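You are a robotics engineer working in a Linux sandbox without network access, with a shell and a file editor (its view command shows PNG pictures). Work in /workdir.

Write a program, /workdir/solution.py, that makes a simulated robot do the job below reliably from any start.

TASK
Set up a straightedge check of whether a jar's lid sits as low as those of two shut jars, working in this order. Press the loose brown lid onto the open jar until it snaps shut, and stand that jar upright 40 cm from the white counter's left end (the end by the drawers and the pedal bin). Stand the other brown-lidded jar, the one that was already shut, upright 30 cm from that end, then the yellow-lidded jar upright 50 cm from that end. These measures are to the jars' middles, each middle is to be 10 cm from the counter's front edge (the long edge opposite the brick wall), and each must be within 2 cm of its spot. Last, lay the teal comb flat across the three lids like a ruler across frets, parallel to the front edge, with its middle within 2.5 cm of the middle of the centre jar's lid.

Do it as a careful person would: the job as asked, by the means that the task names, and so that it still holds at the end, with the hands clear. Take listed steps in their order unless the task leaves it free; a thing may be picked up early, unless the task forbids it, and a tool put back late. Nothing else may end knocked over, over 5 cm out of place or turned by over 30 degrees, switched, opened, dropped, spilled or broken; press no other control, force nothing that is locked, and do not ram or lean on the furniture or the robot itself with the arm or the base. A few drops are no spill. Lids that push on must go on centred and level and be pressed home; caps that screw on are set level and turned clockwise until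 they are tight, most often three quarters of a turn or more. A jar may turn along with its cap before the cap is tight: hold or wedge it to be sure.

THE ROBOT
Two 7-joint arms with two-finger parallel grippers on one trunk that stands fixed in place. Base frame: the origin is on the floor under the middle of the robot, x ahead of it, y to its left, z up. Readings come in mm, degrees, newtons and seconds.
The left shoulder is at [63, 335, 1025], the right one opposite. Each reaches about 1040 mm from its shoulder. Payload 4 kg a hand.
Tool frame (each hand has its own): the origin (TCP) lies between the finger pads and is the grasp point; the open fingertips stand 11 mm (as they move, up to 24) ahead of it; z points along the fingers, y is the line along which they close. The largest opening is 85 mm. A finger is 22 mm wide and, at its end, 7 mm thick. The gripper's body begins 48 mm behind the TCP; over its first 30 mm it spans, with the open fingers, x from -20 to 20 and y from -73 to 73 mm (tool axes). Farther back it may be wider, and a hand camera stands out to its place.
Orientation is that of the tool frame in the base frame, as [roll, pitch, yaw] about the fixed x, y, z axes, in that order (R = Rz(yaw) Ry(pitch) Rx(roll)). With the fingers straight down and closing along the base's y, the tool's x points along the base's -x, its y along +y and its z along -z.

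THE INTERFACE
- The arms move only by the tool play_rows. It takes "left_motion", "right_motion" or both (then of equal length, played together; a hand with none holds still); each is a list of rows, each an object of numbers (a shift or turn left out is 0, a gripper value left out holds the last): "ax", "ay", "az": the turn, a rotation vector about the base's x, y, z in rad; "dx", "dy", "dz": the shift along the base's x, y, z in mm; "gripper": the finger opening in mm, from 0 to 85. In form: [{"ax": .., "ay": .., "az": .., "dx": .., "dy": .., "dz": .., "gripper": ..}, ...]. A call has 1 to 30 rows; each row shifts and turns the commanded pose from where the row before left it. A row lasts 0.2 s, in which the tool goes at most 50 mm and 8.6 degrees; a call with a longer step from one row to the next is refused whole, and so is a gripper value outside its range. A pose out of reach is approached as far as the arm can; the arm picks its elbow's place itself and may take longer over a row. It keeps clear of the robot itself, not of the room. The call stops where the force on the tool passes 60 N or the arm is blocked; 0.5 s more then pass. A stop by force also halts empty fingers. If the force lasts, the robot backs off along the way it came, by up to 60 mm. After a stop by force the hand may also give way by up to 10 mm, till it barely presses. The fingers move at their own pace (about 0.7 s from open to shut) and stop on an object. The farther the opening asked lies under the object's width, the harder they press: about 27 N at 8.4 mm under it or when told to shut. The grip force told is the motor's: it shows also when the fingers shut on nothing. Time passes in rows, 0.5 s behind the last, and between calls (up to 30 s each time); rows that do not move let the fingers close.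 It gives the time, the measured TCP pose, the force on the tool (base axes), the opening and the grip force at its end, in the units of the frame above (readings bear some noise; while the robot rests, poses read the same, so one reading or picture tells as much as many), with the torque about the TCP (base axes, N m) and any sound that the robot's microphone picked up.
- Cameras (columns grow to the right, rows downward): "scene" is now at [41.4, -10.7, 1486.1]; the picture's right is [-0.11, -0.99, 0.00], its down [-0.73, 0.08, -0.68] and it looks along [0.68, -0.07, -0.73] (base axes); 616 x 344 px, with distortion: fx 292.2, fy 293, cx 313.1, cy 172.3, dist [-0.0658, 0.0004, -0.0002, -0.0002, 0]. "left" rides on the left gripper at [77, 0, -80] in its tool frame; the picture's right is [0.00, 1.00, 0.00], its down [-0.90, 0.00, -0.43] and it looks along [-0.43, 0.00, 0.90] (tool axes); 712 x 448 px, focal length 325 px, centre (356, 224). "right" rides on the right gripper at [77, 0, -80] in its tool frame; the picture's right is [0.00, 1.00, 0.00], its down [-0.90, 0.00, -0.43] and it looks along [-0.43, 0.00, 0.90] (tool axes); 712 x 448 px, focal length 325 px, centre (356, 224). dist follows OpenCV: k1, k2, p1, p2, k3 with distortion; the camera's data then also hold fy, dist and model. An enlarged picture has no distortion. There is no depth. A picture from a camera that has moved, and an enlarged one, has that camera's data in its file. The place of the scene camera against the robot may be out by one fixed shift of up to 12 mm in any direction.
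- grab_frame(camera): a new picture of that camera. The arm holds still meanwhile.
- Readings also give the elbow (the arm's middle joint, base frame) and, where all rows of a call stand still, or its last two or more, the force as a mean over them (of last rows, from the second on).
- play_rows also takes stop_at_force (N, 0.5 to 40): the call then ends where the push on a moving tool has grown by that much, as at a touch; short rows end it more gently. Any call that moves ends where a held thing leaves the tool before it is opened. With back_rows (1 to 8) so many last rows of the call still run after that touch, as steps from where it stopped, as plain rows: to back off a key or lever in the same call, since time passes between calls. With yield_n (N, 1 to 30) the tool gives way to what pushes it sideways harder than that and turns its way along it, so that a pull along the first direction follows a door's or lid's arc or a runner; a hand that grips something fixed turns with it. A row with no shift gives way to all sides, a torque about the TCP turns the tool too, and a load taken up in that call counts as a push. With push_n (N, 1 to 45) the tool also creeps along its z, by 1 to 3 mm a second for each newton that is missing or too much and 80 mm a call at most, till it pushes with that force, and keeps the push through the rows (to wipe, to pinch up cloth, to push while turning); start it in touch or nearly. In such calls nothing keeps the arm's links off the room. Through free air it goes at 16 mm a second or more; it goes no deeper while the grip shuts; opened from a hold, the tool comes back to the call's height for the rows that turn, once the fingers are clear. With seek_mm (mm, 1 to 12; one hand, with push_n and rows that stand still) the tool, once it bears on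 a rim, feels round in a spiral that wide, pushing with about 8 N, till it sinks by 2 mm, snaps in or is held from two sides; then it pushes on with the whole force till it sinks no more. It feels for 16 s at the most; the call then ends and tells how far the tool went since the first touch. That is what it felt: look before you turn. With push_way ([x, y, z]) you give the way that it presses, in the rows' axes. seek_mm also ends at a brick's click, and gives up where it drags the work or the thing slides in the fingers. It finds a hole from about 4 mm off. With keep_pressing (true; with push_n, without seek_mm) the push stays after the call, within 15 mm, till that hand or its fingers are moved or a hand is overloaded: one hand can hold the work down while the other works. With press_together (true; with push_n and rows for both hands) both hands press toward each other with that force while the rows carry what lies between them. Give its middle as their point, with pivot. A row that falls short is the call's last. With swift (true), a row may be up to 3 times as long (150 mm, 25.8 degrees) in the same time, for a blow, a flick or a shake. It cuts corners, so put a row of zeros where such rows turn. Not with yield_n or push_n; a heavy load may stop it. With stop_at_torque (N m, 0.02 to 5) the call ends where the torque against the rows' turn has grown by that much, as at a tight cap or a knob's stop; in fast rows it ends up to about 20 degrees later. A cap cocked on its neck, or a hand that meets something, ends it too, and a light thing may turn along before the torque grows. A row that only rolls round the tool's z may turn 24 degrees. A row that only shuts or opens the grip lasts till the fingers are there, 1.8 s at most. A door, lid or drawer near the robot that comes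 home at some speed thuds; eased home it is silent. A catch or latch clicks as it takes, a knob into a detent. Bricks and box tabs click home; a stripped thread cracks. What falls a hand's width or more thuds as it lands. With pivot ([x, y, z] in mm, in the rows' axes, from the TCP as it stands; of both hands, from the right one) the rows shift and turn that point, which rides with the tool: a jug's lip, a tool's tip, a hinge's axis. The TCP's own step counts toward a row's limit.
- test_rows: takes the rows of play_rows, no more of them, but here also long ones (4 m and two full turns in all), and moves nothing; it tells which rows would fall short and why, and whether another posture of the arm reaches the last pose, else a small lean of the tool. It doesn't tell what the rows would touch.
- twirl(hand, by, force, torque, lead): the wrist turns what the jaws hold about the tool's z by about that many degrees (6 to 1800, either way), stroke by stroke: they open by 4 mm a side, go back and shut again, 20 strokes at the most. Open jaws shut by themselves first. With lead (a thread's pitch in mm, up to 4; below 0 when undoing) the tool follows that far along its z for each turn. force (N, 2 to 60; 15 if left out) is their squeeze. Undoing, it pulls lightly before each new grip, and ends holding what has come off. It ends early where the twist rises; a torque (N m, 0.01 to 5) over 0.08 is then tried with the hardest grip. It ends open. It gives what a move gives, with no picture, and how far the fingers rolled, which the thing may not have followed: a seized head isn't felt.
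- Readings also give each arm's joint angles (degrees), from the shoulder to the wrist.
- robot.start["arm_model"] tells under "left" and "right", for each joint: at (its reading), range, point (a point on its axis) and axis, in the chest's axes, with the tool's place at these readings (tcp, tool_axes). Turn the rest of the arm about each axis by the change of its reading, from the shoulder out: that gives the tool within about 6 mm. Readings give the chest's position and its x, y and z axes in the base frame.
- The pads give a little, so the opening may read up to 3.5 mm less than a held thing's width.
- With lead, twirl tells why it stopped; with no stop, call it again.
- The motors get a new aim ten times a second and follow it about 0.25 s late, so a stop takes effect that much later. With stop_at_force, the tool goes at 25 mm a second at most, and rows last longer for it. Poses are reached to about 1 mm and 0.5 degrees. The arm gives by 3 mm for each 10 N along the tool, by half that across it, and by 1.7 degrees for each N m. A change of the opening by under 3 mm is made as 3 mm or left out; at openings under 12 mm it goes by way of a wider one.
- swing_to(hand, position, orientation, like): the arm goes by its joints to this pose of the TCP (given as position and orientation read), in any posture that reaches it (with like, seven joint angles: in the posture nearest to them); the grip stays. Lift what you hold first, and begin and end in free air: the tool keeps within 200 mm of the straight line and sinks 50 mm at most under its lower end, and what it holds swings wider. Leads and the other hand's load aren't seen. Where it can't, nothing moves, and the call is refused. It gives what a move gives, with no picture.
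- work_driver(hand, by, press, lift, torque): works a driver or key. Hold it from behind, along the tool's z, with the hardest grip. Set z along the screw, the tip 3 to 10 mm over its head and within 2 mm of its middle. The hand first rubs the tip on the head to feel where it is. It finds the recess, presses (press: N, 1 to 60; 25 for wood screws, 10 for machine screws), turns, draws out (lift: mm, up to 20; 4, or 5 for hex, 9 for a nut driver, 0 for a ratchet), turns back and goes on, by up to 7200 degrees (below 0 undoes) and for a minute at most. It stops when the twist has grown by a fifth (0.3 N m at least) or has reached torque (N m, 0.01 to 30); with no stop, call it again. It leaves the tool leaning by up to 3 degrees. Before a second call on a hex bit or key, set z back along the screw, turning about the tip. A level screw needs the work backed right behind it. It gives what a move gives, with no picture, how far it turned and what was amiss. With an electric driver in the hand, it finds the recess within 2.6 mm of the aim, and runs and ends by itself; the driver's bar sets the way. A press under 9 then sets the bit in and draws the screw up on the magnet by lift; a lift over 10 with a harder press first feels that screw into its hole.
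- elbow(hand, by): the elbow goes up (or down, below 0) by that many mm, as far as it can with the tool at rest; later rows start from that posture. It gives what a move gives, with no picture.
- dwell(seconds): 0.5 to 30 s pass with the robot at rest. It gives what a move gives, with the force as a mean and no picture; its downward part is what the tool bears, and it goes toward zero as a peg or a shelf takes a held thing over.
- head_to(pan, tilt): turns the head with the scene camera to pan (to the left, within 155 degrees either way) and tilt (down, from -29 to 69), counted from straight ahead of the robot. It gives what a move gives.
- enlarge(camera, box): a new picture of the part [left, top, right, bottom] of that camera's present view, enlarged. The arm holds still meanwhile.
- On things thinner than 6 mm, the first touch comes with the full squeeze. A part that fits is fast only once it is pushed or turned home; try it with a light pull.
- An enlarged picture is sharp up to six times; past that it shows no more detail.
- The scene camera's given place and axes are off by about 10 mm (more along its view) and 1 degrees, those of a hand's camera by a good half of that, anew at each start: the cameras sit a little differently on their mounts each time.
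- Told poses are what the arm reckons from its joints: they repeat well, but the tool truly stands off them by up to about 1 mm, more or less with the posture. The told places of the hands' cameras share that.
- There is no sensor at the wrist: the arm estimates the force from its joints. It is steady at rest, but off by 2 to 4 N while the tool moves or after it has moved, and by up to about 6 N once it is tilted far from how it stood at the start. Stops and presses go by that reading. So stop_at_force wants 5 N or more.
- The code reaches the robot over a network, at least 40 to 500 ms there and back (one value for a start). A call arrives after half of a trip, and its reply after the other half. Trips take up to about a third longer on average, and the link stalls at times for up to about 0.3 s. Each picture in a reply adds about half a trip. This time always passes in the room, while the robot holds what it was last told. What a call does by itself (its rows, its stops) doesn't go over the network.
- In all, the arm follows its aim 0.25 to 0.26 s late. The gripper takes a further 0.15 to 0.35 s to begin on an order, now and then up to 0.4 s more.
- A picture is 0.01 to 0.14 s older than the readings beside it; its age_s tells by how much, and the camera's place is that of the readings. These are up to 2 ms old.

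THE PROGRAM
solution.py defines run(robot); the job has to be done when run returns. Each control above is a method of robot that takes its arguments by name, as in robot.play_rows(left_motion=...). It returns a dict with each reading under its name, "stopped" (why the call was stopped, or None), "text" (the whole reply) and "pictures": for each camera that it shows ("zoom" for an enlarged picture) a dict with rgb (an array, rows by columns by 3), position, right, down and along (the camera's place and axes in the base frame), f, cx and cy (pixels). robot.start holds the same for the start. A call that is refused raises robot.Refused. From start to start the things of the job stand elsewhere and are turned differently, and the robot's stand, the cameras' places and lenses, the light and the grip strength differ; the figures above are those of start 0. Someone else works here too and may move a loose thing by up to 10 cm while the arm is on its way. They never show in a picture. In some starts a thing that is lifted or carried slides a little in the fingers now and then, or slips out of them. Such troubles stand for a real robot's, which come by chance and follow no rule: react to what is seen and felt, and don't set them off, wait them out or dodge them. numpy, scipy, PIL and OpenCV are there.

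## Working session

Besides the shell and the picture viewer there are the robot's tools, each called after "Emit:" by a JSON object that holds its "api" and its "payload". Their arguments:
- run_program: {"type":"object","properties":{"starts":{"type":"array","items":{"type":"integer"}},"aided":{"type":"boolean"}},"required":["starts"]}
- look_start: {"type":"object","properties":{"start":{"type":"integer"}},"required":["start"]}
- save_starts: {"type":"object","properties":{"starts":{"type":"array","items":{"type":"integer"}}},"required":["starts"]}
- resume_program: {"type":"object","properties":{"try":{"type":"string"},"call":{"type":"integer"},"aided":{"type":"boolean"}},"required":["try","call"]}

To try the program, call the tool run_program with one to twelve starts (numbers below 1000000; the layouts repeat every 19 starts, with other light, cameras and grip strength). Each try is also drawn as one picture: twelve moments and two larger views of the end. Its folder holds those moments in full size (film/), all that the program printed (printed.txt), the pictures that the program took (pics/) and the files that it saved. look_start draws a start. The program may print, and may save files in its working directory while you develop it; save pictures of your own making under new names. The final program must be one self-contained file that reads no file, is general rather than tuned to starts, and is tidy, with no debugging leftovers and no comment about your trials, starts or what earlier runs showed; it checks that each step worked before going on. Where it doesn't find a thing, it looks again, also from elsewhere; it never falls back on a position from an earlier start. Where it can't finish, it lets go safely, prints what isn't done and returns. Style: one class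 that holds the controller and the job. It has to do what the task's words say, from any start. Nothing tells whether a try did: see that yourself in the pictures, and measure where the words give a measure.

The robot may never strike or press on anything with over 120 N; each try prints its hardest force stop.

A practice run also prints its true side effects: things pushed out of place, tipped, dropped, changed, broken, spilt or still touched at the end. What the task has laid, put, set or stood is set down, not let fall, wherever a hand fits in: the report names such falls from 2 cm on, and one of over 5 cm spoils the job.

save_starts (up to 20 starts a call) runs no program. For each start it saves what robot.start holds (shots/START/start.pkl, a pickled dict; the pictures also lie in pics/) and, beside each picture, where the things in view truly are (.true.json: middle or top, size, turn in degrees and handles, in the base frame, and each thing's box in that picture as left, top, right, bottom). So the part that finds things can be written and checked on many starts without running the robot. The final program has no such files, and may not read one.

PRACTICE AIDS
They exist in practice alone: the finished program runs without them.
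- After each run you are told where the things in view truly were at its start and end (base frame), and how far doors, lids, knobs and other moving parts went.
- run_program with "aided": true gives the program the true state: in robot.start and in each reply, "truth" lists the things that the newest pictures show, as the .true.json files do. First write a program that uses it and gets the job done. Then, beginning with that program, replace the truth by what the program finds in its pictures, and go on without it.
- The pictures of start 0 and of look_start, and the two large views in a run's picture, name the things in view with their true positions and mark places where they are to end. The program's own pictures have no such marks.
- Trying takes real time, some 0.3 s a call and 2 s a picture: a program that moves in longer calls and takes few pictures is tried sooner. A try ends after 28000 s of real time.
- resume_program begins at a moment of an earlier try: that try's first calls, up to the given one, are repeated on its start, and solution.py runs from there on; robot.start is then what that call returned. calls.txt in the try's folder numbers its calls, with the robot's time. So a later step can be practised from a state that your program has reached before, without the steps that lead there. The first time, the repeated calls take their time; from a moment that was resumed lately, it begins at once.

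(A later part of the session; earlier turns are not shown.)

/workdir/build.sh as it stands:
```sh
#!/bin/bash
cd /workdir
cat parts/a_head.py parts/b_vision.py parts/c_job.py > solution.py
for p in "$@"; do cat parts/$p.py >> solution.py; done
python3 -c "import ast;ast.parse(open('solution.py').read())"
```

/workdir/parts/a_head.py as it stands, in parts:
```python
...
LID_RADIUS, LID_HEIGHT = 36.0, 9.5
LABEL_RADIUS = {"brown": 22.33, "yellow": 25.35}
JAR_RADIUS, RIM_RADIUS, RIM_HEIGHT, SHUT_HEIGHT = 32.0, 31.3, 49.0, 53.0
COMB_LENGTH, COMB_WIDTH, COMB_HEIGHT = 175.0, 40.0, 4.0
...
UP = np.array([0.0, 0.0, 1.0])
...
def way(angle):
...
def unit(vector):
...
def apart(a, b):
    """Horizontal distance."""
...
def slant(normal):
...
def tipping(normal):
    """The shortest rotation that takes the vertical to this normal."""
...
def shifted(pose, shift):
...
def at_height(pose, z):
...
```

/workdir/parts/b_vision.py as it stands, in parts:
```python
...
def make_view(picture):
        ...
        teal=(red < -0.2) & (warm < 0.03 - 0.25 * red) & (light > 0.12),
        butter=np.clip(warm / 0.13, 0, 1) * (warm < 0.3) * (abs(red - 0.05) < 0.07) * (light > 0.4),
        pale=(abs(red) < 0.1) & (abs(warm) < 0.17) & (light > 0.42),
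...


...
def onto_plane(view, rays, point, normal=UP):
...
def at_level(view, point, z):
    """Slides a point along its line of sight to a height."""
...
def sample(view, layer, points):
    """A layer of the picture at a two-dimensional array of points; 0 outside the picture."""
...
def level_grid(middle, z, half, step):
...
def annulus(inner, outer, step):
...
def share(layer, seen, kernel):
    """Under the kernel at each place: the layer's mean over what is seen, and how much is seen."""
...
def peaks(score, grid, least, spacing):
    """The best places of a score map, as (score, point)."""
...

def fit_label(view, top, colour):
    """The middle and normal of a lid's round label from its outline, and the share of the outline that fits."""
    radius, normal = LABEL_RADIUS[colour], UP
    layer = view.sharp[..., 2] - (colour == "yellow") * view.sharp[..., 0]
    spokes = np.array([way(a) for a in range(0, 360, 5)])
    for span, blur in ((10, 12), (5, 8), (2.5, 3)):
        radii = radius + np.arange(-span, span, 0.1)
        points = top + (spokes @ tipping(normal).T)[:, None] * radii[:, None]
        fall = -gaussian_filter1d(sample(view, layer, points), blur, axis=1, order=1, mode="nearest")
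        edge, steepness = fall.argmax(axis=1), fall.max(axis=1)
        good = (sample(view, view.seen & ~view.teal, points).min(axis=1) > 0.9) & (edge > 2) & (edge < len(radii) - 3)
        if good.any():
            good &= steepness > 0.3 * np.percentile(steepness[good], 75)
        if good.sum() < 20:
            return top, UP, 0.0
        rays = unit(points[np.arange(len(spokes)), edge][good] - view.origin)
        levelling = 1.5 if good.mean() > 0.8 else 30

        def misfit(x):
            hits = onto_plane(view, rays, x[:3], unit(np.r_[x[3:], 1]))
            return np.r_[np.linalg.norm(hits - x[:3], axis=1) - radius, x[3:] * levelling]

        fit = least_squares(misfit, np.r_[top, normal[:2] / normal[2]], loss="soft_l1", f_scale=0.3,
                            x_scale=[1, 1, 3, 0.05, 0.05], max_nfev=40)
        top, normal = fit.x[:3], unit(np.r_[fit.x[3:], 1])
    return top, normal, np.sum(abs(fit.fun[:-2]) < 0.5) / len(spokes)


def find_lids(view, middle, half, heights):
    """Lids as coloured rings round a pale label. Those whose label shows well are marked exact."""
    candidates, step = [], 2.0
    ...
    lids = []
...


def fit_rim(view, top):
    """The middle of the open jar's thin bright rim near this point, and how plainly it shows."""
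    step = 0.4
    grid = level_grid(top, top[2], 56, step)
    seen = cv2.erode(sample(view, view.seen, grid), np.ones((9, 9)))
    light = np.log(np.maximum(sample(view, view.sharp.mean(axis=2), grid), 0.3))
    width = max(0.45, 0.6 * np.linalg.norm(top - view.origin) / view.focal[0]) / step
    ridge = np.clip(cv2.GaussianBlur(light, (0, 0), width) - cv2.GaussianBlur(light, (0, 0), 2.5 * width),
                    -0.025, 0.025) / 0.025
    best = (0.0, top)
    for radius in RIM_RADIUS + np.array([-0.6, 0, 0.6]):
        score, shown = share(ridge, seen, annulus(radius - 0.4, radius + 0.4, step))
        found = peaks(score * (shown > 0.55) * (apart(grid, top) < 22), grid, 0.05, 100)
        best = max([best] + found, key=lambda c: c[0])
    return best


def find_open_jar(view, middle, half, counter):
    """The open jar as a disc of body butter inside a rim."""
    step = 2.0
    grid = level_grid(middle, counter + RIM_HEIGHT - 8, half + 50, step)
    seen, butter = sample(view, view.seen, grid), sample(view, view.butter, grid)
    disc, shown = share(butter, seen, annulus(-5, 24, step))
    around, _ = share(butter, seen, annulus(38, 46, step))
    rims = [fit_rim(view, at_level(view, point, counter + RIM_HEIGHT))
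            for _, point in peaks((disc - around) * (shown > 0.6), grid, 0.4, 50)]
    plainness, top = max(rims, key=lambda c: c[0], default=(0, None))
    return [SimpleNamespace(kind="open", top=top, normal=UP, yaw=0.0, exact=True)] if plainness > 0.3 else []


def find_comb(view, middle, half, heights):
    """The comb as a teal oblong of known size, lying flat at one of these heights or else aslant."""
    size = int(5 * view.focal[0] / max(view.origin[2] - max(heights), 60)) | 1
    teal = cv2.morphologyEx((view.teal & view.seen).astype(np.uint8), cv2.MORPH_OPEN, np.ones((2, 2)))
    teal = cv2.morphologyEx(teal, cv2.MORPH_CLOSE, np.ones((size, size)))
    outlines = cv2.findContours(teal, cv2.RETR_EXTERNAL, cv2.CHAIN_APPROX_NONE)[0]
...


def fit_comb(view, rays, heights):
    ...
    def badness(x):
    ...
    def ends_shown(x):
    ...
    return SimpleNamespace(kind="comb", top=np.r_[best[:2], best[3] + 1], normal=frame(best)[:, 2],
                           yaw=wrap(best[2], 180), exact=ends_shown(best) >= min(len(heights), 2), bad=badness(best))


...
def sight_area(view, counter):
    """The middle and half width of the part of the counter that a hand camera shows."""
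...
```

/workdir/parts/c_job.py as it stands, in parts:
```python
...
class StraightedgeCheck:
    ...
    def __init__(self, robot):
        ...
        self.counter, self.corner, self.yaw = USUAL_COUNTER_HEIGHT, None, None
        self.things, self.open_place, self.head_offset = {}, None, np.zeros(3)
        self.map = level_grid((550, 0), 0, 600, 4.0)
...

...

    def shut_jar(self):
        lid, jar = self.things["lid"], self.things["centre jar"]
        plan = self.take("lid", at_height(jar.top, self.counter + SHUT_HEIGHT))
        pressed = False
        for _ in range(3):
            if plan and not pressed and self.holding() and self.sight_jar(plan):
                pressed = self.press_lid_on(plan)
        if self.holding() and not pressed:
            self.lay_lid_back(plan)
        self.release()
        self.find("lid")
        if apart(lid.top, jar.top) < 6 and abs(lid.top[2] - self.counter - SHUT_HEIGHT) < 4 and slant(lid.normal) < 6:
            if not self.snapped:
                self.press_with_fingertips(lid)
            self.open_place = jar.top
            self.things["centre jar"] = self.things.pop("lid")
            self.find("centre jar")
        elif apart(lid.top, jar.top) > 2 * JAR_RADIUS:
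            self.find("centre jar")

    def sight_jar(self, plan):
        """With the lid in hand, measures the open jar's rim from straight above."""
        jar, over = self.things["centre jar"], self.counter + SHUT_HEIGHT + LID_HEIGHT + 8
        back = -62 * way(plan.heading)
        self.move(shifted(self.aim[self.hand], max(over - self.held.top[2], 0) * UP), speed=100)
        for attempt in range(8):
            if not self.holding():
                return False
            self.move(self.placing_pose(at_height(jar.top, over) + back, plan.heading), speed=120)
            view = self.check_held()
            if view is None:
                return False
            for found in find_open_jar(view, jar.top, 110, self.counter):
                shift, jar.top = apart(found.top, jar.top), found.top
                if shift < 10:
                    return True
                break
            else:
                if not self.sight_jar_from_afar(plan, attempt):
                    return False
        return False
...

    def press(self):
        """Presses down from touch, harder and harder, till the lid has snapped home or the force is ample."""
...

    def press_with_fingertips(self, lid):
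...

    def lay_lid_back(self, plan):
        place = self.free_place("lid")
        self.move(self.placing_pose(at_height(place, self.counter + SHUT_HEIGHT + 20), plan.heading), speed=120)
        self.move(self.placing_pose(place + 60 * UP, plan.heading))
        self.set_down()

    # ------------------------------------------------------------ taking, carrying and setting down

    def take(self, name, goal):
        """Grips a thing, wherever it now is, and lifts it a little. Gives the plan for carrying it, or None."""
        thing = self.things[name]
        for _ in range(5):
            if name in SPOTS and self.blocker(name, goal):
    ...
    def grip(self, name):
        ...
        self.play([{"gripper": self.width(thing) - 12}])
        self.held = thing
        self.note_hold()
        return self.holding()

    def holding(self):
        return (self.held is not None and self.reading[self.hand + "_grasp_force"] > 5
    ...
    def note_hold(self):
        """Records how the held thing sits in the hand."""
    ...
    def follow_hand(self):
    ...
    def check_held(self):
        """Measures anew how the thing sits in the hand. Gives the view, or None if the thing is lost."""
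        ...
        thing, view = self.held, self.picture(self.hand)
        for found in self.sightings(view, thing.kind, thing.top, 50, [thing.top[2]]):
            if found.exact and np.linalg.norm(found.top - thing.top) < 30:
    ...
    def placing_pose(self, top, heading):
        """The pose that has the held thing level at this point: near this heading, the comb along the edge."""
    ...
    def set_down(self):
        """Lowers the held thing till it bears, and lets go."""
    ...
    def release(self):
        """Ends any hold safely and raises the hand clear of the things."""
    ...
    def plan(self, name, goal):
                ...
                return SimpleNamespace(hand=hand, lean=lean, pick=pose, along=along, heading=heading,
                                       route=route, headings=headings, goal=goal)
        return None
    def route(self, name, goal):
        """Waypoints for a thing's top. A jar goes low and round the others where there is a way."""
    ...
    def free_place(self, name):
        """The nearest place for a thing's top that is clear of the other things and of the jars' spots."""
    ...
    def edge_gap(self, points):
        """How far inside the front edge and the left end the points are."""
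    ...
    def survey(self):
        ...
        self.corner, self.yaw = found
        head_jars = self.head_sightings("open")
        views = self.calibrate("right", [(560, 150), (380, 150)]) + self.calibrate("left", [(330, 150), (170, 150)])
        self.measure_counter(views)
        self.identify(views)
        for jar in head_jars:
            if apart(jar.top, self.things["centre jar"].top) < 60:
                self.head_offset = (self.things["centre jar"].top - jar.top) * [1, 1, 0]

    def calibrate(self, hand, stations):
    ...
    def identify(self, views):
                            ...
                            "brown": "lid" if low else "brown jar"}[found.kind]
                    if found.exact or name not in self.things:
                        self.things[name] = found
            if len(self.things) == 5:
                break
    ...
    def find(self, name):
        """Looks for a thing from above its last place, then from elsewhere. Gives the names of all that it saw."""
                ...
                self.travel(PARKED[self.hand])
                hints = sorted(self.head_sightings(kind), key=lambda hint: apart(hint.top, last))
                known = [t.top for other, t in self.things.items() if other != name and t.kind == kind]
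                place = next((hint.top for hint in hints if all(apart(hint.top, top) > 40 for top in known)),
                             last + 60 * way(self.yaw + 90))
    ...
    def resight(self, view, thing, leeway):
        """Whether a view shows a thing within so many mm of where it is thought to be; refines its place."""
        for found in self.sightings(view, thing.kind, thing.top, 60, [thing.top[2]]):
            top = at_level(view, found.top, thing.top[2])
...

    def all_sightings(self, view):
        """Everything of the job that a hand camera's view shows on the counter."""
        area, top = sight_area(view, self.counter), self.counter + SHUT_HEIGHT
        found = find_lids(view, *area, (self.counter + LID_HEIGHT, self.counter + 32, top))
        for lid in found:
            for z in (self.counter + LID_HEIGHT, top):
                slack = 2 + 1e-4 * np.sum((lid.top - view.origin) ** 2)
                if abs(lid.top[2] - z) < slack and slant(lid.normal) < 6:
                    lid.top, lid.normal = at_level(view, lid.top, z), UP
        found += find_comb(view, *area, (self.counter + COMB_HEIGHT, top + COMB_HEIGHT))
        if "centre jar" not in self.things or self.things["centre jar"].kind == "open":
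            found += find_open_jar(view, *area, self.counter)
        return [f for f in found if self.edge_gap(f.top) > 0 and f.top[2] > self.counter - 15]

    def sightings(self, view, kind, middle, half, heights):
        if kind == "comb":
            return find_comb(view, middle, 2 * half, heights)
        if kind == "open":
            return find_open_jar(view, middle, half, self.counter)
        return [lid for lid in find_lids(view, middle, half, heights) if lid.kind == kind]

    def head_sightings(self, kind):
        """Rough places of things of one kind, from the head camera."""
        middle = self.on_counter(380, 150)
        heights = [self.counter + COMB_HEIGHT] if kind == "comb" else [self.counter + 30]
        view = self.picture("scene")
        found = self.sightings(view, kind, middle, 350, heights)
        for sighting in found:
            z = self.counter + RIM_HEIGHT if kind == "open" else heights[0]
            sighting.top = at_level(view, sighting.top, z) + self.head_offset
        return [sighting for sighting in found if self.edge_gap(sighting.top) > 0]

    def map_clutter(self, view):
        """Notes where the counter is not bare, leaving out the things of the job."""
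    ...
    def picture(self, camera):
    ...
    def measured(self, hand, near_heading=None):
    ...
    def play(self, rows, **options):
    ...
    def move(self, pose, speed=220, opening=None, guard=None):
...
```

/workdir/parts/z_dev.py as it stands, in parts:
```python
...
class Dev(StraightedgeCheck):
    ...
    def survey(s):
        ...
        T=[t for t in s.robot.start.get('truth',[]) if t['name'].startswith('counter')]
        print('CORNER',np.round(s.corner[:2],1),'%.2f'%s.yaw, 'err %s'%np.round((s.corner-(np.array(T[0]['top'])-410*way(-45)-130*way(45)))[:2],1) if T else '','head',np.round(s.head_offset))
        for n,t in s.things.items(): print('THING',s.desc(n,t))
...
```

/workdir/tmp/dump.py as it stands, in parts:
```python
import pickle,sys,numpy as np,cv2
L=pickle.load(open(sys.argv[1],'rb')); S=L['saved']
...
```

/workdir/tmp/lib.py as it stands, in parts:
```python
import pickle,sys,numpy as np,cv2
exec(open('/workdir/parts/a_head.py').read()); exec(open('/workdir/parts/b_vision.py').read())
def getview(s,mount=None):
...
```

```bash
cd /workdir && cat > tmp/r8.py <<'E'
exec(open('tmp/lib.py').read())
import glob
ims=[]
for f in sorted(glob.glob('runs/007_*/log.pkl')):
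    L=pickle.load(open(f,'rb')); S=L['saved']
    i=[k for k,s in enumerate(S) if 'sight_jar' in s['who']][0]; s=S[i]; v=getview(s)
    t=min([t for t in s['truth'] if t['name']=='body butter jar'],key=lambda t:apart(t['centre'],v.origin))
    l=min([t for t in s['truth'] if t['name']=='lid'],key=lambda t:apart(t['centre'],v.origin))
    c=np.r_[t['centre'][:2],949.]
    g=level_grid(c,949,40,0.2)
    im=np.clip(np.dstack([sample(v,v.sharp[...,k],g) for k in (2,1,0)])*200,0,255).astype(np.uint8).copy()
    r=[fit_rim(v,at_height(c,z)) for z in (946.6,949)]
    lid=find_lids(v,l['centre'],30,[l['foot_top_z'][1]])[0]
    print(f,i,[(round(a,2),np.round(b-c,1)[:2]) for a,b in r],'lid',np.round(lid.top-np.r_[l['centre'][:2],l['foot_top_z'][1]],1),'cam',np.round(v.origin-c))
    p=(r[1][1]-g[0,0])/0.2
    for a in range(0,360,10): q=p+RIM_RADIUS/0.2*way(a); cv2.circle(im,(int(q[1]),int(q[0])),1,(0,0,255),-1)
    ims.append(im)
cv2.imwrite('tmp/d.png',np.vstack([np.hstack(ims[:3]),np.hstack(ims[3:])]))
E
python3 tmp/r8.py
```

```text
runs/007_start12/log.pkl 17 [(0.94, array([-0.3, -0.9])), (0.94, array([-0.2, -0.9]))] lid [-1.   0.5 -2.2] cam [ -0.   2. 116.]
runs/007_start13/log.pkl 17 [(0.81, array([ 0.2, -0.2])), (0.79, array([ 0.6, -0.5]))] lid [ 0.8  0.9 -3. ] cam [ 17. -13. 112.]
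runs/007_start14/log.pkl 17 [(0.93, array([ 0.3, -1. ])), (0.92, array([ 0.2, -1. ]))] lid [-0.2 -0.2 -2.8] cam [ -6.  -3. 124.]
runs/007_start15/log.pkl 17 [(0.93, array([-2. ,  0.2])), (0.94, array([-1.7, -0. ]))] lid [-2.4 -0.  -2.2] cam [ 11.  -4. 106.]
runs/007_start17/log.pkl 23 [(0.98, array([-1.7, -0. ])), (0.98, array([-1.9,  0.2]))] lid [-4.9  9.8  8.4] cam [ -8.  16. 108.]
runs/007_start5/log.pkl 23 [(0.91, array([ 1. , -0.4])), (0.94, array([ 0.8, -0.4]))] lid [-0.1  5.4  5. ] cam [  2.  14. 111.]
```

View /workdir/tmp/d.png

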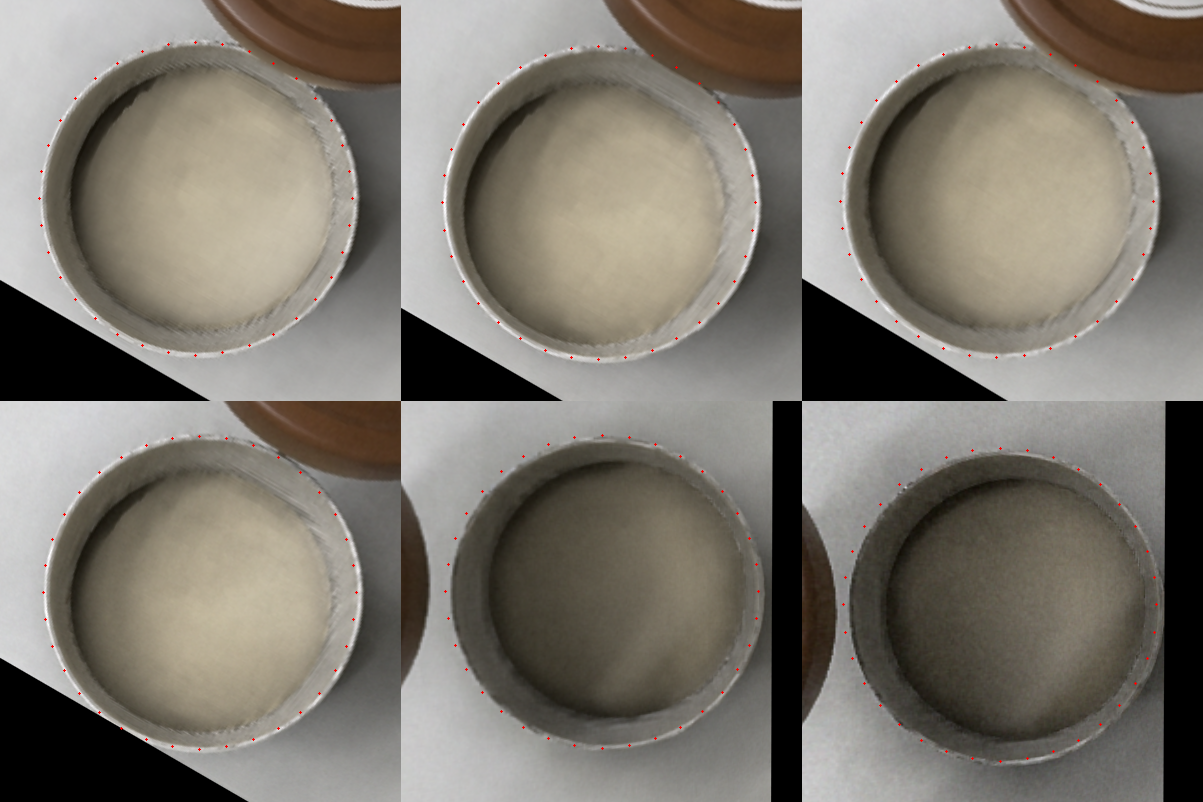

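```bash
cd /workdir && python3 tmp/dump.py runs/007_start5/log.pkl 2 23 25 22 12
```

```text
(no output)
```

View /workdir/tmp/d.png

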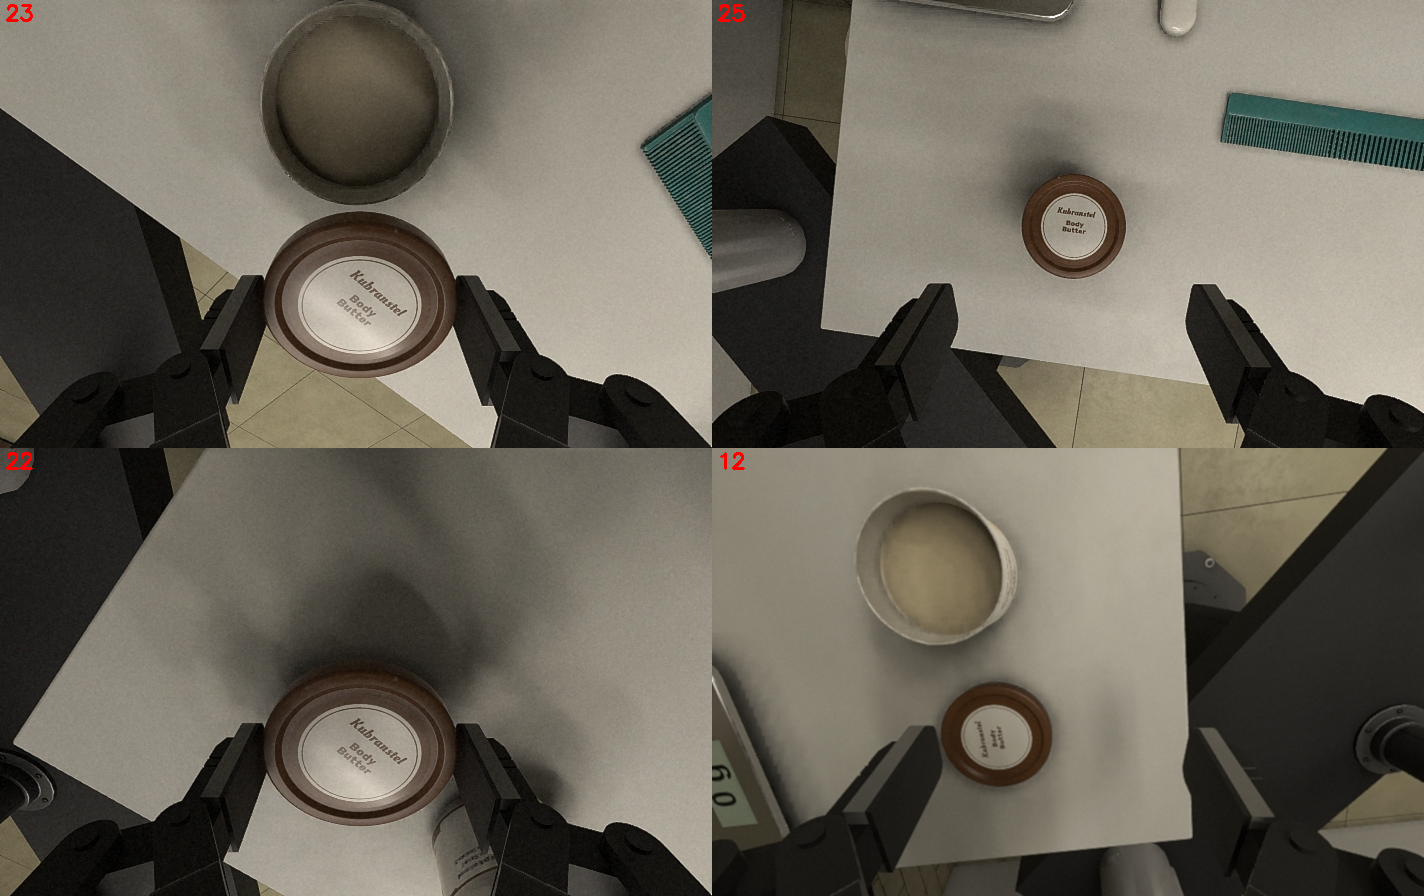

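```bash
cd /workdir && python3 - <<'E'
p='parts/a_head.py'; s=open(p).read()
s=s.replace('LABEL_RADIUS = {"brown": 22.33, "yellow": 25.35}','LABEL_RADIUS, LABEL_DEPTH = {"brown": 22.33, "yellow": 25.35}, 2.3')
s=s.replace("JAR_RADIUS, RIM_RADIUS, RIM_HEIGHT, SHUT_HEIGHT = 32.0, 31.3, 49.0, 53.0","JAR_RADIUS, RIM_HEIGHT, SHUT_HEIGHT = 32.0, 49.0, 53.0")
open(p,'w').write(s)
p='parts/b_vision.py'; s=open(p).read()
def rep(a,b,new):
    global s
    i=s.index(a); j=s.index(b,i); s=s[:i]+new+s[j:]
rep("def fit_label","def find_lids",'''def fit_label(view, top, colour):
    """A lid's top and normal from the outline of its round label, and the share of that outline that fits."""
    radius, middle, normal = LABEL_RADIUS[colour], top - LABEL_DEPTH * UP, UP
    fine = view.sharp[..., 2] - (colour == "yellow") * view.sharp[..., 0]
    coarse = fine ** 3 if colour == "brown" else fine
    spokes = np.array([way(a) for a in range(0, 360, 5)])
    for layer, span, blur in ((coarse, 10, 12), (coarse, 5, 8), (fine, 2.5, 3)):
        radii = radius + np.arange(-span, span, 0.1)
        points = middle + (spokes @ tipping(normal).T)[:, None] * radii[:, None]
        fall = -gaussian_filter1d(sample(view, layer, points), blur, axis=1, order=1, mode="nearest")
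        edge, steepness = fall.argmax(axis=1), fall.max(axis=1)
        good = (sample(view, view.seen & ~view.teal, points).min(axis=1) > 0.9) & (edge > 2) & (edge < len(radii) - 3)
        if good.any():
            good &= steepness > 0.15 * np.percentile(steepness[good], 75)
        if good.sum() < 20:
            return top, UP, 0.0
        rays = unit(points[np.arange(len(spokes)), edge][good] - view.origin)
        levelling = 1.5 if good.mean() > 0.8 and layer is fine or span == 5 and good.mean() > 0.8 else 30

        def misfit(x):
            hits = onto_plane(view, rays, x[:3], unit(np.r_[x[3:], 1]))
            return np.r_[np.linalg.norm(hits - x[:3], axis=1) - radius, x[3:] * levelling]

        fit = least_squares(misfit, np.r_[middle, normal[:2] / normal[2]], loss="soft_l1", f_scale=0.3,
                            x_scale=[1, 1, 3, 0.05, 0.05], max_nfev=40)
        middle, normal = fit.x[:3], unit(np.r_[fit.x[3:], 1])
    return middle + LABEL_DEPTH * normal, normal, np.sum(abs(fit.fun[:-2]) < 0.5) / len(spokes)


''')
rep("def fit_rim","def find_comb",'''def fit_rim(view, top):
    """The middle of the open jar's rim near this point, and how plainly its round edge shows."""
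    step = 0.3
    grid = level_grid(top, top[2], 54, step)
    seen = cv2.erode(sample(view, view.seen & ~view.brown, grid), np.ones((9, 9)))
    light = np.log(np.maximum(sample(view, view.sharp.mean(axis=2), grid), 0.1))
    width = max(0.3, 0.6 * np.linalg.norm(top - view.origin) / view.focal[0]) / step
    rise = np.gradient(cv2.GaussianBlur(light, (0, 0), width))
    slope = (rise[0] + 1j * rise[1]) * width
    edges = slope ** 2 / (abs(slope) ** 2 + 0.012 ** 2)
    best = (0.0, top)
    for radius in JAR_RADIUS + np.array([-0.5, 0, 0.5]):
        ring = annulus(radius - 0.3, radius + 0.3, step)
        line = np.arange(len(ring)) - len(ring) // 2
        across = ring * np.exp(2j * np.arctan2(line[None], line[:, None]))
        shown = share(seen, seen, ring)[1]
        score = sum(cv2.filter2D(part(edges) * seen, -1, part(across), borderType=cv2.BORDER_CONSTANT)
                    for part in (np.real, np.imag)) / np.maximum(shown, 0.75)
        best = max([best] + peaks(score * (apart(grid, top) < 20), grid, 0.05, 100), key=lambda c: c[0])
    return best


def find_open_jar(view, middle, half, counter):
    """The open jar as a disc of body butter inside a rim."""
    step = 2.0
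    grid = level_grid(middle, counter + RIM_HEIGHT - 12, half + 50, step)
    seen, butter = sample(view, view.seen, grid), sample(view, view.butter, grid)
    disc, shown = share(butter, seen, annulus(-5, 22, step))
    around, _ = share(butter, seen, annulus(38, 46, step))
    rims = [fit_rim(view, at_level(view, point, counter + RIM_HEIGHT))+(sc,)
            for sc, point in peaks((disc - around) * (shown > 0.9), grid, 0.3, 50)]
    return rims


''')
s=s.replace("(abs(red - 0.05) < 0.07) * (light > 0.4),","(abs(red - 0.05) < 0.07) * (light > 0.2),")
open(p,'w').write(s)
E
cat > tmp/r9.py <<'E'
exec(open('tmp/lib.py').read())
from multiprocessing import Pool
def job(f):
    out=[]
    L=pickle.load(open(f,'rb')); S=L['saved']
    for i,s in enumerate(S[:62]):
        if not s['truth']: continue
        v=getview(s,L['mount'].get(s['camera']))
        lids=[t for t in s['truth'] if t['name']=='lid']
        J=[t for t in s['truth'] if t['name']=='body butter jar' and t['centre'][2]<930]
        area=sight_area(v,900) if s['camera']!='scene' else (np.array([550,0,900]),350)
        for pl,top,sc in find_open_jar(v,*area,900):
            e=min([top[:2]-t['centre'][:2] for t in J] or [np.array([99.,99])],key=np.linalg.norm)
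            true=np.linalg.norm(e)<(15 if s['camera']!='scene' else 40)
            out.append((true,f[5:16],i,s['camera'][0],s['who'][-2][:9],round(pl,2),round(sc,2),np.round(e if true else top[:2],1),round(np.linalg.norm(top-v.origin))))
    return out
with Pool(2) as p: R=sum(p.map(job,sys.argv[1:]),[])
print('TRUE')
for r in R:
    if r[0] and (r[4]=='sight_jar' or r[5]<0.5 or r[3]=='s' or abs(r[7]).max()>2.5): print(*r[1:])
print('n true',sum(r[0] for r in R),'FALSE',sum(not r[0] for r in R))
for r in sorted((r for r in R if not r[0]),key=lambda r:-r[5])[:12]: print(*r[1:])
E
time python3 tmp/r9.py runs/007_*/log.pkl
```

```text
TRUE
007_start12 0 s survey 0.84 0.9 [-9.9 -8. ] 661
007_start12 1 s survey 0.84 0.89 [-9.8 -8. ] 661
007_start12 15 l take 0.11 0.32 [-6.2 11.9] 64
007_start12 16 l check_hel 0.23 0.47 [-3.1  9.9] 82
007_start13 0 s survey 0.82 0.93 [-6.1 12. ] 726
007_start13 1 s survey 0.82 0.93 [-6.1 12. ] 725
007_start13 5 r calibrate 0.36 0.77 [ 1.4 -0.6] 232
007_start13 14 l shut_jar 0.14 0.37 [-5.5 10.6] 141
007_start14 0 s survey 0.76 0.89 [-24.1   0.4] 654
007_start14 1 s survey 0.76 0.89 [-24.1   0.5] 654
007_start14 7 r calibrate 0.45 0.59 [-0.1 -0.2] 139
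007_start14 16 l check_hel 0.19 0.43 [-4.5 10.1] 87
007_start15 0 s survey 0.79 0.89 [-13.2   2.2] 679
007_start15 1 s survey 0.79 0.9 [-13.3   2. ] 679
007_start15 11 l calibrate 0.79 0.86 [-0.4  2.8] 220
007_start15 16 l check_hel 0.15 0.45 [-3.6  4.3] 71
007_start17 0 s survey 0.8 0.89 [-5.1 -9.5] 624
007_start17 1 s survey 0.77 0.87 [-5.3 -9.6] 624
007_start17 4 r calibrate 0.81 0.86 [-3.1  2.5] 216
007_start17 20 r shut_jar 0.66 0.83 [-1.5  2.8] 215
007_start5/ 0 s survey 0.79 0.89 [ -5.9 -16. ] 647
007_start5/ 1 s survey 0.79 0.89 [ -5.7 -16.1] 647
007_start5/ 3 r calibrate 0.73 0.81 [ 3.8 -1.7] 326
007_start5/ 11 l calibrate 0.1 0.44 [7.7 3.3] 180
007_start5/ 17 l calibrate 0.06 0.42 [9.8 3.4] 180
007_start5/ 31 r find 0.86 0.83 [2.6 0.7] 298
n true 99 FALSE 842
007_start5/ 9 l calibrate 0.6 0.64 [628.2 296.9] 371
007_start12 9 l calibrate 0.59 0.55 [665.8 270.9] 374
007_start17 40 r find 0.59 0.39 [639.3 -94.4] 323
007_start14 9 l calibrate 0.57 0.83 [640.7 261.5] 384
007_start15 0 s survey 0.52 0.5 [306.3 300.5] 663
007_start13 9 l calibrate 0.51 0.8 [727.7 269.9] 383
007_start17 3 r calibrate 0.51 0.37 [ 585.9 -188.1] 313
007_start13 0 s survey 0.5 0.49 [736.8 269.2] 919
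007_start13 45 l find 0.5 0.33 [816.4 -64.8] 417
007_start15 32 r find 0.5 0.3 [ 744.  -136.5] 321
007_start17 33 r find 0.49 0.38 [ 583.  -188.9] 267
007_start5/ 1 s survey 0.49 0.48 [302.8 333.1] 677
real	1m18.617s
user	2m13.570s
sys	0m3.382s
```

```bash
cd /workdir && cat > tmp/r9.py <<'E'
exec(open('tmp/lib.py').read())
from multiprocessing import Pool
def job(f):
    out=[]
    L=pickle.load(open(f,'rb')); S=L['saved']
    for i,s in enumerate(S[:40]):
        if not s['truth'] or not ('sight_jar' in s['who'] or 'view_from_above' in s['who']): continue
        v=getview(s,L['mount'].get(s['camera']))
        J=[t for t in s['truth'] if t['name']=='body butter jar' and t['centre'][2]<930]
        for pl,top,sc in find_open_jar(v,*sight_area(v,900),900):
            e=min([top[:2]-t['centre'][:2] for t in J] or [np.array([99.,99])],key=np.linalg.norm)
            if np.linalg.norm(e)<15:
                x=''
                if 'sight_jar' in s['who']:
                    l=min([t for t in s['truth'] if t['name']=='lid'],key=lambda t:apart(t['centre'],v.origin)); c=np.r_[l['centre'][:2],l['foot_top_z'][1]]
                    x=[(np.round(q.top-c,1),q.exact,round(slant(q.normal),1)) for q in find_lids(v,c,30,[c[2]])]
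                out.append(' '.join(map(str,(f[5:16],i,s['camera'][0],round(pl,2),round(sc,2),np.round(e,1),round(np.linalg.norm(top-v.origin)),x))))
    return out
with Pool(2) as p: print('\n'.join(sum(p.map(job,sys.argv[1:]),[])))
E
time python3 tmp/r9.py runs/007_*/log.pkl runs/006_start0/log.pkl | awk 'NF>9 || $4<0.72'
```

```text
007_start12 3 r 0.55 0.8 [1.6 0.1] 319 
007_start12 17 l 0.86 0.9 [-0.4  0.3] 116 [(array([-1. ,  0.5,  0.1]), True, np.float64(0.2))]
007_start13 3 r 0.69 0.82 [0.6 0.9] 300 
007_start13 17 l 0.89 0.89 [0.9 0.5] 114 [(array([ 0.8,  0.9, -0.7]), True, np.float64(0.3))]
007_start14 3 r 0.67 0.81 [ 0.1 -0.9] 298 
007_start14 17 l 0.82 0.91 [-0.1  0.2] 124 [(array([-0.3, -0.1, -0.6]), True, np.float64(0.4))]
007_start15 3 r 0.58 0.78 [ 0.3 -1.1] 313 
007_start15 17 l 0.91 0.89 [-1.3  1. ] 107 [(array([-2.5, -0. ,  0. ]), True, np.float64(0.4))]
007_start17 23 r 0.73 0.85 [-1.7  1.1] 109 [(array([-1.6,  0.4, -1.8]), True, np.float64(0.2))]
007_start5/ 23 r 0.76 0.84 [1.5 0.6] 112 [(array([ 1.5,  0.2, -1.6]), True, np.float64(0.2))]
007_start5/ 37 r 0.82 0.84 [1.4 1.1] 112 [(array([ 1.2, -0.3, -1.2]), True, np.float64(0.1))]
006_start0/ 17 l 0.91 0.9 [0.4 0.6] 114 [(array([-0.4,  0.7,  0.3]), True, np.float64(0.3))]
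real	0m32.033s
user	0m54.815s
sys	0m2.399s
```

```bash
cd /workdir && for d in runs/007_*; do echo $d; grep -B5 -A2 -m1 " snap" $d/printed.txt | grep "t=" | sed -E 's/ +t=[0-9.]+ . //; s/stopped in.*call//; s/\{.*//' | awk '{printf "z%s %s %s%s | ", $3,$7,$9,($10=="snap"?" SNAP":"")} END{print ""}'; done
```

```text
runs/007_start12
z970.8, Fz=0.3 g=40.6 | z961.3, Fz=1.7 g=40.8 | z961.0, Fz=11.6 g=40.3 | z960.1, Fz=16.7 g=40.6 SNAP | z960.3, Fz=2.1 g=40.2 | z960.3, Fz=1.9 g=40.2 | 
runs/007_start13
z970.1, Fz=0.8 g=41.5 | z965.1, Fz=2.2 g=41.7 | z964.8, Fz=11.4 g=41.9 | z964.7, Fz=17.1 g=42.3 | z964.6, Fz=21.2 g=42.0 | z959.1, Fz=14.5 g=42.4 SNAP | z959.0, Fz=20.8 g=40.9 | z959.3, Fz=1.9 g=41.2 | 
runs/007_start14
z1000.6, Fz=-1.5 g=31.8 | z977.9, Fz=1.4 g=29.7 | z977.5, Fz=11.4 g=30.0 | z976.4, Fz=13.8 g=29.4 SNAP | z976.3, Fz=21.2 g=30.1 | z976.7, Fz=1.5 g=29.9 | 
runs/007_start15
z970.3, Fz=0.1 g=26.5 | z961.1, Fz=0.8 g=26.6 | z960.8, Fz=10.8 g=26.4 | z959.5, Fz=15.0 g=26.4 SNAP | z959.6, Fz=2.7 g=26.9 | z959.6, Fz=2.0 g=26.3 | 
runs/007_start17
z970.9, Fz=-0.1 g=44.4 | z960.9, Fz=0.4 g=44.4 | z960.7, Fz=9.5 g=45.1 | z959.8, Fz=13.8 g=44.6 SNAP | z959.8, Fz=18.5 g=44.8 | z959.8, Fz=0.3 g=44.3 | 
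runs/007_start5
z970.6, Fz=0.4 g=33.7 | z960.8, Fz=2.4 g=33.7 | z960.6, Fz=10.2 g=34.0 | z959.4, Fz=13.4 g=33.5 SNAP | z959.4, Fz=17.5 g=34.0 | z959.4, Fz=3.4 g=34.1 | 
```

```bash
cd /workdir && python3 - <<'E'
p='parts/b_vision.py'; s=open(p).read()
def rep(a,b,new):
    global s
    i=s.index(a); j=s.index(b,i); s=s[:i]+new+s[j:]
rep("    rims = [fit_rim","def find_comb",'''    jars = []
    for fullness, point in peaks((disc - around) * (shown > 0.9), grid, 0.55, 50):
        plainness, top = fit_rim(view, at_level(view, point, counter + RIM_HEIGHT))
        if plainness > 0.45:
            jars.append(SimpleNamespace(kind="open", top=top, normal=UP, yaw=0.0, exact=True,
                                        likeness=fullness * plainness))
    return sorted(jars, key=lambda jar: -jar.likeness)


''')
s=s.replace('"""The open jar as a disc of body butter inside a rim."""','"""What looks like the open jar, a disc of body butter inside a rim; the best likeness first."""')
s=s.replace('''        levelling = 1.5 if good.mean() > 0.8 and layer is fine or span == 5 and good.mean() > 0.8 else 30
''','''        levelling = 1.5 if good.mean() > 0.8 and span < 10 else 30
''')
s=s.replace(", exact=ends_shown(best) >= min(len(heights), 2), bad=badness(best))",", exact=ends_shown(best) >= min(len(heights), 2))")
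open(p,'w').write(s)

p='parts/c_job.py'; s=open(p).read()
rep("    def shut_jar","    def press(self)",'''    def shut_jar(self):
        """Puts the loose lid on the open jar. Once it has snapped home, the two count as the centre jar."""
        lid, jar = self.things["lid"], self.things["centre jar"]
        plan = self.take("lid", at_height(jar.top, self.counter + SHUT_HEIGHT))
        if plan and not any(self.sight_jar(plan) and self.press_lid_on(plan) for _ in range(3)) and self.holding():
            self.lay_lid_back(plan)
        self.release()
        self.find("lid")
        if lid.top[2] < self.counter + RIM_HEIGHT - 5:
            self.snapped = False
            self.find("centre jar")
            return
        if not self.snapped and slant(lid.normal) < 3.5:
            self.press_with_fingertips(lid)
            self.find("lid")
        if self.snapped or abs(lid.top[2] - self.counter - SHUT_HEIGHT) < 1:
            self.open_place = lid.top
            self.things["centre jar"] = self.things.pop("lid")

    def sight_jar(self, plan):
        """With the lid in hand, measures the open jar's rim from straight above."""
        jar, over = self.things["centre jar"], self.counter + SHUT_HEIGHT + LID_HEIGHT + 8
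        for _ in range(4):
            if not self.holding():
                break
            self.move(shifted(self.aim[self.hand], max(over - self.held.top[2], 0) * UP), speed=100)
            self.move(self.placing_pose(at_height(jar.top, over) - 62 * way(plan.heading), plan.heading), speed=120)
            view = self.check_held()
            found = self.sightings(view, "open", jar.top, 110) if view else []
            if not found:
                break
            shift, jar.top = apart(found[0].top, jar.top), found[0].top
            if shift < 10:
                return True
        return False

    def press_lid_on(self, plan):
        """Centres the held lid on the jar, feels it into its seat and presses it home. False if it found none."""
        seat = at_height(self.things["centre jar"].top, self.counter + SHUT_HEIGHT)
        self.move(self.placing_pose(seat + (LID_HEIGHT + 8) * UP, plan.heading), speed=100)
        if self.check_held() is None:
            return False
        pose = self.placing_pose(seat, plan.heading)
        self.move(shifted(pose, 11 * UP), speed=30)
        pose = shifted(pose, (pose - self.measured(self.hand))[:3] * [0.5, 0.5, 0])
        if not self.move(shifted(pose, -8 * UP), speed=10, guard=7) or not self.holding():
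            return False
        if self.measured(self.hand)[2] - pose[2] > 3.5:
            self.play([{}], push_n=12, push_way=[0, 0, -1], seek_mm=5)
            self.aim[self.hand] = self.measured(self.hand)
        if self.measured(self.hand)[2] - pose[2] > 3.5 and not self.snapped:
            return False
        self.press()
        return True

''')
rep("    def lay_lid_back","    # ------------------------------------------------------------ taking",'''    def lay_lid_back(self, plan):
        on_counter = plan.source[2] < self.counter + 2 * LID_HEIGHT
        place = plan.source if on_counter else self.free_place("lid")
        self.move(shifted(self.aim[self.hand], max(plan.route[0][2] - self.held.top[2], 0) * UP), speed=100)
        self.move(self.placing_pose(at_height(place, plan.route[0][2]), plan.heading), speed=120)
        self.set_down()

''')
s=s.replace("route=route, headings=headings, goal=goal)","route=route, headings=headings, source=thing.top, goal=goal)")
s=s.replace('''        self.held = thing
        self.note_hold()
''','''        self.held = thing
        self.note_hold()
        thing.hold[0, 1] = 0
        self.follow_hand()
''')
s=s.replace('''        thing = self.things[name]
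        self.play([{"gripper": self.width(thing) - 12}])''','''        """Shuts the fingers on a thing, which centres it between them."""
        thing = self.things[name]
        self.play([{"gripper": self.width(thing) - 12}])''')
s=s.replace('''                    if found.exact or name not in self.things:
                        self.things[name] = found
''','''                    known = self.things.get(name)
                    if known is None or (found.likeness > known.likeness if found.kind == "open" else found.exact):
                        self.things[name] = found
''')
rep("    def all_sightings","    def map_clutter",'''    def all_sightings(self, view):
        """Everything of the job that a hand camera's view shows on the counter."""
        area, top = sight_area(view, self.counter), self.counter + SHUT_HEIGHT
        lids = find_lids(view, *area, (self.counter + LID_HEIGHT, self.counter + 32, top))
        for lid, z in product(lids, (self.counter + LID_HEIGHT, top)):
            if abs(lid.top[2] - z) < 2 + 3e-5 * np.sum((lid.top - view.origin) ** 2) and slant(lid.normal) < 3.5:
                lid.top, lid.normal = at_level(view, lid.top, z), UP
        found = lids + find_comb(view, *area, (self.counter + COMB_HEIGHT, top + COMB_HEIGHT))
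        jar = self.things.get("centre jar")
        if jar is None or jar.kind == "open" and all(apart(lid.top, jar.top) > 45 for lid in lids):
            found += self.sightings(view, "open", *area)[:1]
        return [f for f in found if self.edge_gap(f.top) > 0 and f.top[2] > self.counter - 15]

    def sightings(self, view, kind, middle, half, height=None):
        """The things of one kind that a view shows on the counter round a point, at about this height."""
        if kind == "comb":
            found = find_comb(view, middle, 2 * half, [height])
        elif kind == "open":
            jar = self.things.get("centre jar")
            found = [f for f in find_open_jar(view, middle, half, self.counter)
                     if jar is None or apart(f.top, jar.top) < 130 or f.likeness > 0.6]
        else:
            found = [lid for lid in find_lids(view, middle, half, [height]) if lid.kind == kind]
        return [f for f in found if self.edge_gap(f.top) > 0]

    def head_sightings(self, kind):
        """Rough places of things of one kind, from the head camera."""
        z = self.counter + {"comb": COMB_HEIGHT, "open": RIM_HEIGHT}.get(kind, 30)
        view = self.picture("scene")
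        return [at_level(view, found.top, z) for found in self.sightings(view, kind, self.on_counter(380, 150), 350, z)]

''')
s=s.replace("50, [thing.top[2]])","50, thing.top[2])").replace("60, [thing.top[2]])","60, thing.top[2])")
s=s.replace('''        head_jars = self.head_sightings("open")
''','').replace('''        for jar in head_jars:
            if apart(jar.top, self.things["centre jar"].top) < 60:
                self.head_offset = (self.things["centre jar"].top - jar.top) * [1, 1, 0]
''','')
s=s.replace("self.things, self.open_place, self.head_offset = {}, None, np.zeros(3)","self.things, self.open_place = {}, None")
s=s.replace("key=lambda hint: apart(hint.top, last))","key=lambda hint: apart(hint, last))")
s=s.replace("place = next((hint.top for hint in hints if all(apart(hint.top, top) > 40 for top in known)),","place = next((hint for hint in hints if all(apart(hint, top) > 55 for top in known)),")
open(p,'w').write(s)
p='parts/z_dev.py'; s=open(p).read()
s=s.replace(",'head',np.round(s.head_offset))",")")
open(p,'w').write(s)
E
cat > parts/x_seek.py <<'E'

class Exp(Dev):
    def next_step(s):
        lid, jar = s.things["lid"], s.things["centre jar"]
        plan = s.take("lid", at_height(jar.top, s.counter + SHUT_HEIGHT))
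        for r,a in [(0,0),(0,0),(1,0),(1,180),(1,90),(1,270),(2,0),(2,120),(2,240),(3,45),(3,200),(4,300)]:
            if not s.sight_jar(plan): print('EXP no jar'); break
            seat = at_height(jar.top, s.counter + SHUT_HEIGHT)
            s.move(s.placing_pose(seat + (LID_HEIGHT + 8) * UP, plan.heading), speed=100); s.check_held()
            pose = s.placing_pose(seat+r*way(a), plan.heading)
            s.move(shifted(pose, 11 * UP), speed=30)
            pose = shifted(pose, (pose - s.measured(s.hand))[:3] * [0.5, 0.5, 0])
            s.move(shifted(pose, -8 * UP), speed=10, guard=7)
            m=s.measured(s.hand); msg='EXP off %d@%d touch %s'%(r,a,np.round((m-pose)[:3],1))
            if m[2]-pose[2]>3.5:
                t=s.reading['t']
                st=s.play([{}], push_n=8, push_way=[0, 0, -1], seek_mm=5)
                s.aim[s.hand]=s.measured(s.hand)
                msg+=' seek %.1fs -> %s %s'%(s.reading['t']-t,np.round((s.measured(s.hand)-pose)[:3],1),st[22:110])
            print(msg,'snapped' if s.snapped else '')
            if s.snapped: break
        s.lay_lid_back(plan)
        return False
def run(robot):
    Exp(robot).run()
E
./build.sh z_dev x_seek
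```

```text
(no output)
```

Emit:
{"api": "run_program", "payload": {"starts": [5,13], "aided": true}}

```text
start 5: the program ran to its end; ended at 164 s after 82 calls; force stops 0; side effects: cream jar/cap is still touched; picture: runs/008_start5/film.png
truly, at the start (base frame, mm): body butter jar middle [403.0, 120.0, 925.0], turned -45.0 degrees; counter front strip top [559.0, -21.0, 900.0], turned -45.0 degrees; body butter jar middle [629.0, -191.0, 925.0], turned -45.0 degrees; clay mask jar middle [714.0, -92.0, 925.0], turned -45.0 degrees; comb middle [616.0, 52.0, 902.0], turned -45.0 degrees; lid middle [332.0, 191.0, 905.0], turned -45.0 degrees; kitchen scale tare button middle [491.0, 279.0, 919.0], slid to -0.0 (shut 0.0, open 2.0); kitchen scale middle [513.0, 378.0, 909.0], turned -45.0 degrees; lid middle [629.0, -191.0, 948.0], turned -45.0 degrees; hand mirror middle [637.0, 276.0, 906.0], turned 48.0 degrees; spray bottle trigger middle [638.0, 576.0, 1125.0], turned to -0.0 degrees (shut 0.0, open 20.0); lid middle [714.0, -92.0, 948.0], turned -45.0 degrees
truly, at the end (base frame, mm): body butter jar middle [403.0, 116.0, 925.0], turned -47.0 degrees; counter front strip top [559.0, -21.0, 900.0], turned -45.0 degrees; body butter jar middle [629.0, -191.0, 925.0], turned -45.0 degrees; clay mask jar middle [714.0, -92.0, 925.0], turned -45.0 degrees; comb middle [616.0, 52.0, 902.0], turned -45.0 degrees; lid middle [402.0, 116.0, 949.0], turned -46.0 degrees; kitchen scale tare button middle [491.0, 279.0, 919.0], slid to -0.0 (shut 0.0, open 2.0); kitchen scale middle [513.0, 378.0, 909.0], turned -45.0 degrees; hand mirror middle [637.0, 276.0, 906.0], turned 48.0 degrees; lid middle [714.0, -92.0, 948.0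], turned -45.0 degrees; spray bottle trigger middle [638.0, 576.0, 1125.0], turned to -0.0 degrees (shut 0.0, open 20.0); lid middle [629.0, -191.0, 948.0], turned -45.0 degrees; second drawer middle [604.0, 187.0, 602.0], slid to 0.0 (shut 0.0, open 485.0); spray bottle middle [668.0, 555.0, 1035.0], turned -35.0 degrees
truly, parts that move: kitchen scale tare button slides from 0 (shut) to 2 (open) mm: -0 at the start, -0 to -0 on the way, -0 at the end; spray bottle trigger turns from 0 (shut) to 20 (open) degrees: -0 at the start, -0 to -0 on the way, -0 at the end; outlet switch turns from -12 (shut) to 12 (open) degrees: -12 at the start, -12 to -12 on the way, -12 at the end; second drawer slides from 0 (shut) to 485 (open) mm: 0 at the start, 0 to 0 on the way, 0 at the end

start 13: the program ran to its end; ended at 111 s after 62 calls; force stops 0; side effects: cream jar/cap is still touched; picture: runs/008_start13/film.png
truly, at the start (base frame, mm): body butter jar middle [531.0, 80.0, 925.0], turned 129.0 degrees; counter front strip top [665.0, -56.0, 900.0], turned -45.0 degrees; body butter jar middle [735.0, -226.0, 925.0], turned -45.0 degrees; clay mask jar middle [820.0, -127.0, 925.0], turned -45.0 degrees; comb middle [707.0, 29.0, 902.0], turned -45.0 degrees; lid middle [438.0, 156.0, 905.0], turned -45.0 degrees; kitchen scale tare button middle [597.0, 243.0, 919.0], slid to -0.0 (shut 0.0, open 2.0); kitchen scale middle [619.0, 343.0, 909.0], turned -45.0 degrees
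truly, at the end (base frame, mm): body butter jar middle [527.0, 81.0, 925.0], turned 126.0 degrees; counter front strip top [665.0, -56.0, 900.0], turned -45.0 degrees; body butter jar middle [735.0, -226.0, 925.0], turned -45.0 degrees; clay mask jar middle [820.0, -127.0, 925.0], turned -45.0 degrees; comb middle [707.0, 29.0, 902.0], turned -45.0 degrees; lid middle [527.0, 81.0, 949.0], turned -45.0 degrees; kitchen scale tare button middle [597.0, 243.0, 919.0], slid to -0.0 (shut 0.0, open 2.0); kitchen scale middle [619.0, 343.0, 909.0], turned -45.0 degrees; top drawer middle [710.0, 152.0, 750.0], slid to -0.0 (shut 0.0, open 485.0); hand mirror middle [743.0, 241.0, 906.0], turned 48.0 degrees; lid middle [820.0, -127.0, 948.0], turned -45.0 degrees; lid middle [735.0, -226.0, 948.0], turned -45.0 degrees; second drawer middle [710.0, 152.0, 602.0], slid to 0.0 (shut 0.0, open 485.0)
truly, parts that move: kitchen scale tare button slides from 0 (shut) to 2 (open) mm: -0 at the start, -0 to -0 on the way, -0 at the end; top drawer slides from 0 (shut) to 485 (open) mm: -0 at the start, -0 to -0 on the way, -0 at the end; second drawer slides from 0 (shut) to 485 (open) mm: 0 at the start, 0 to 0 on the way, 0 at the end
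```

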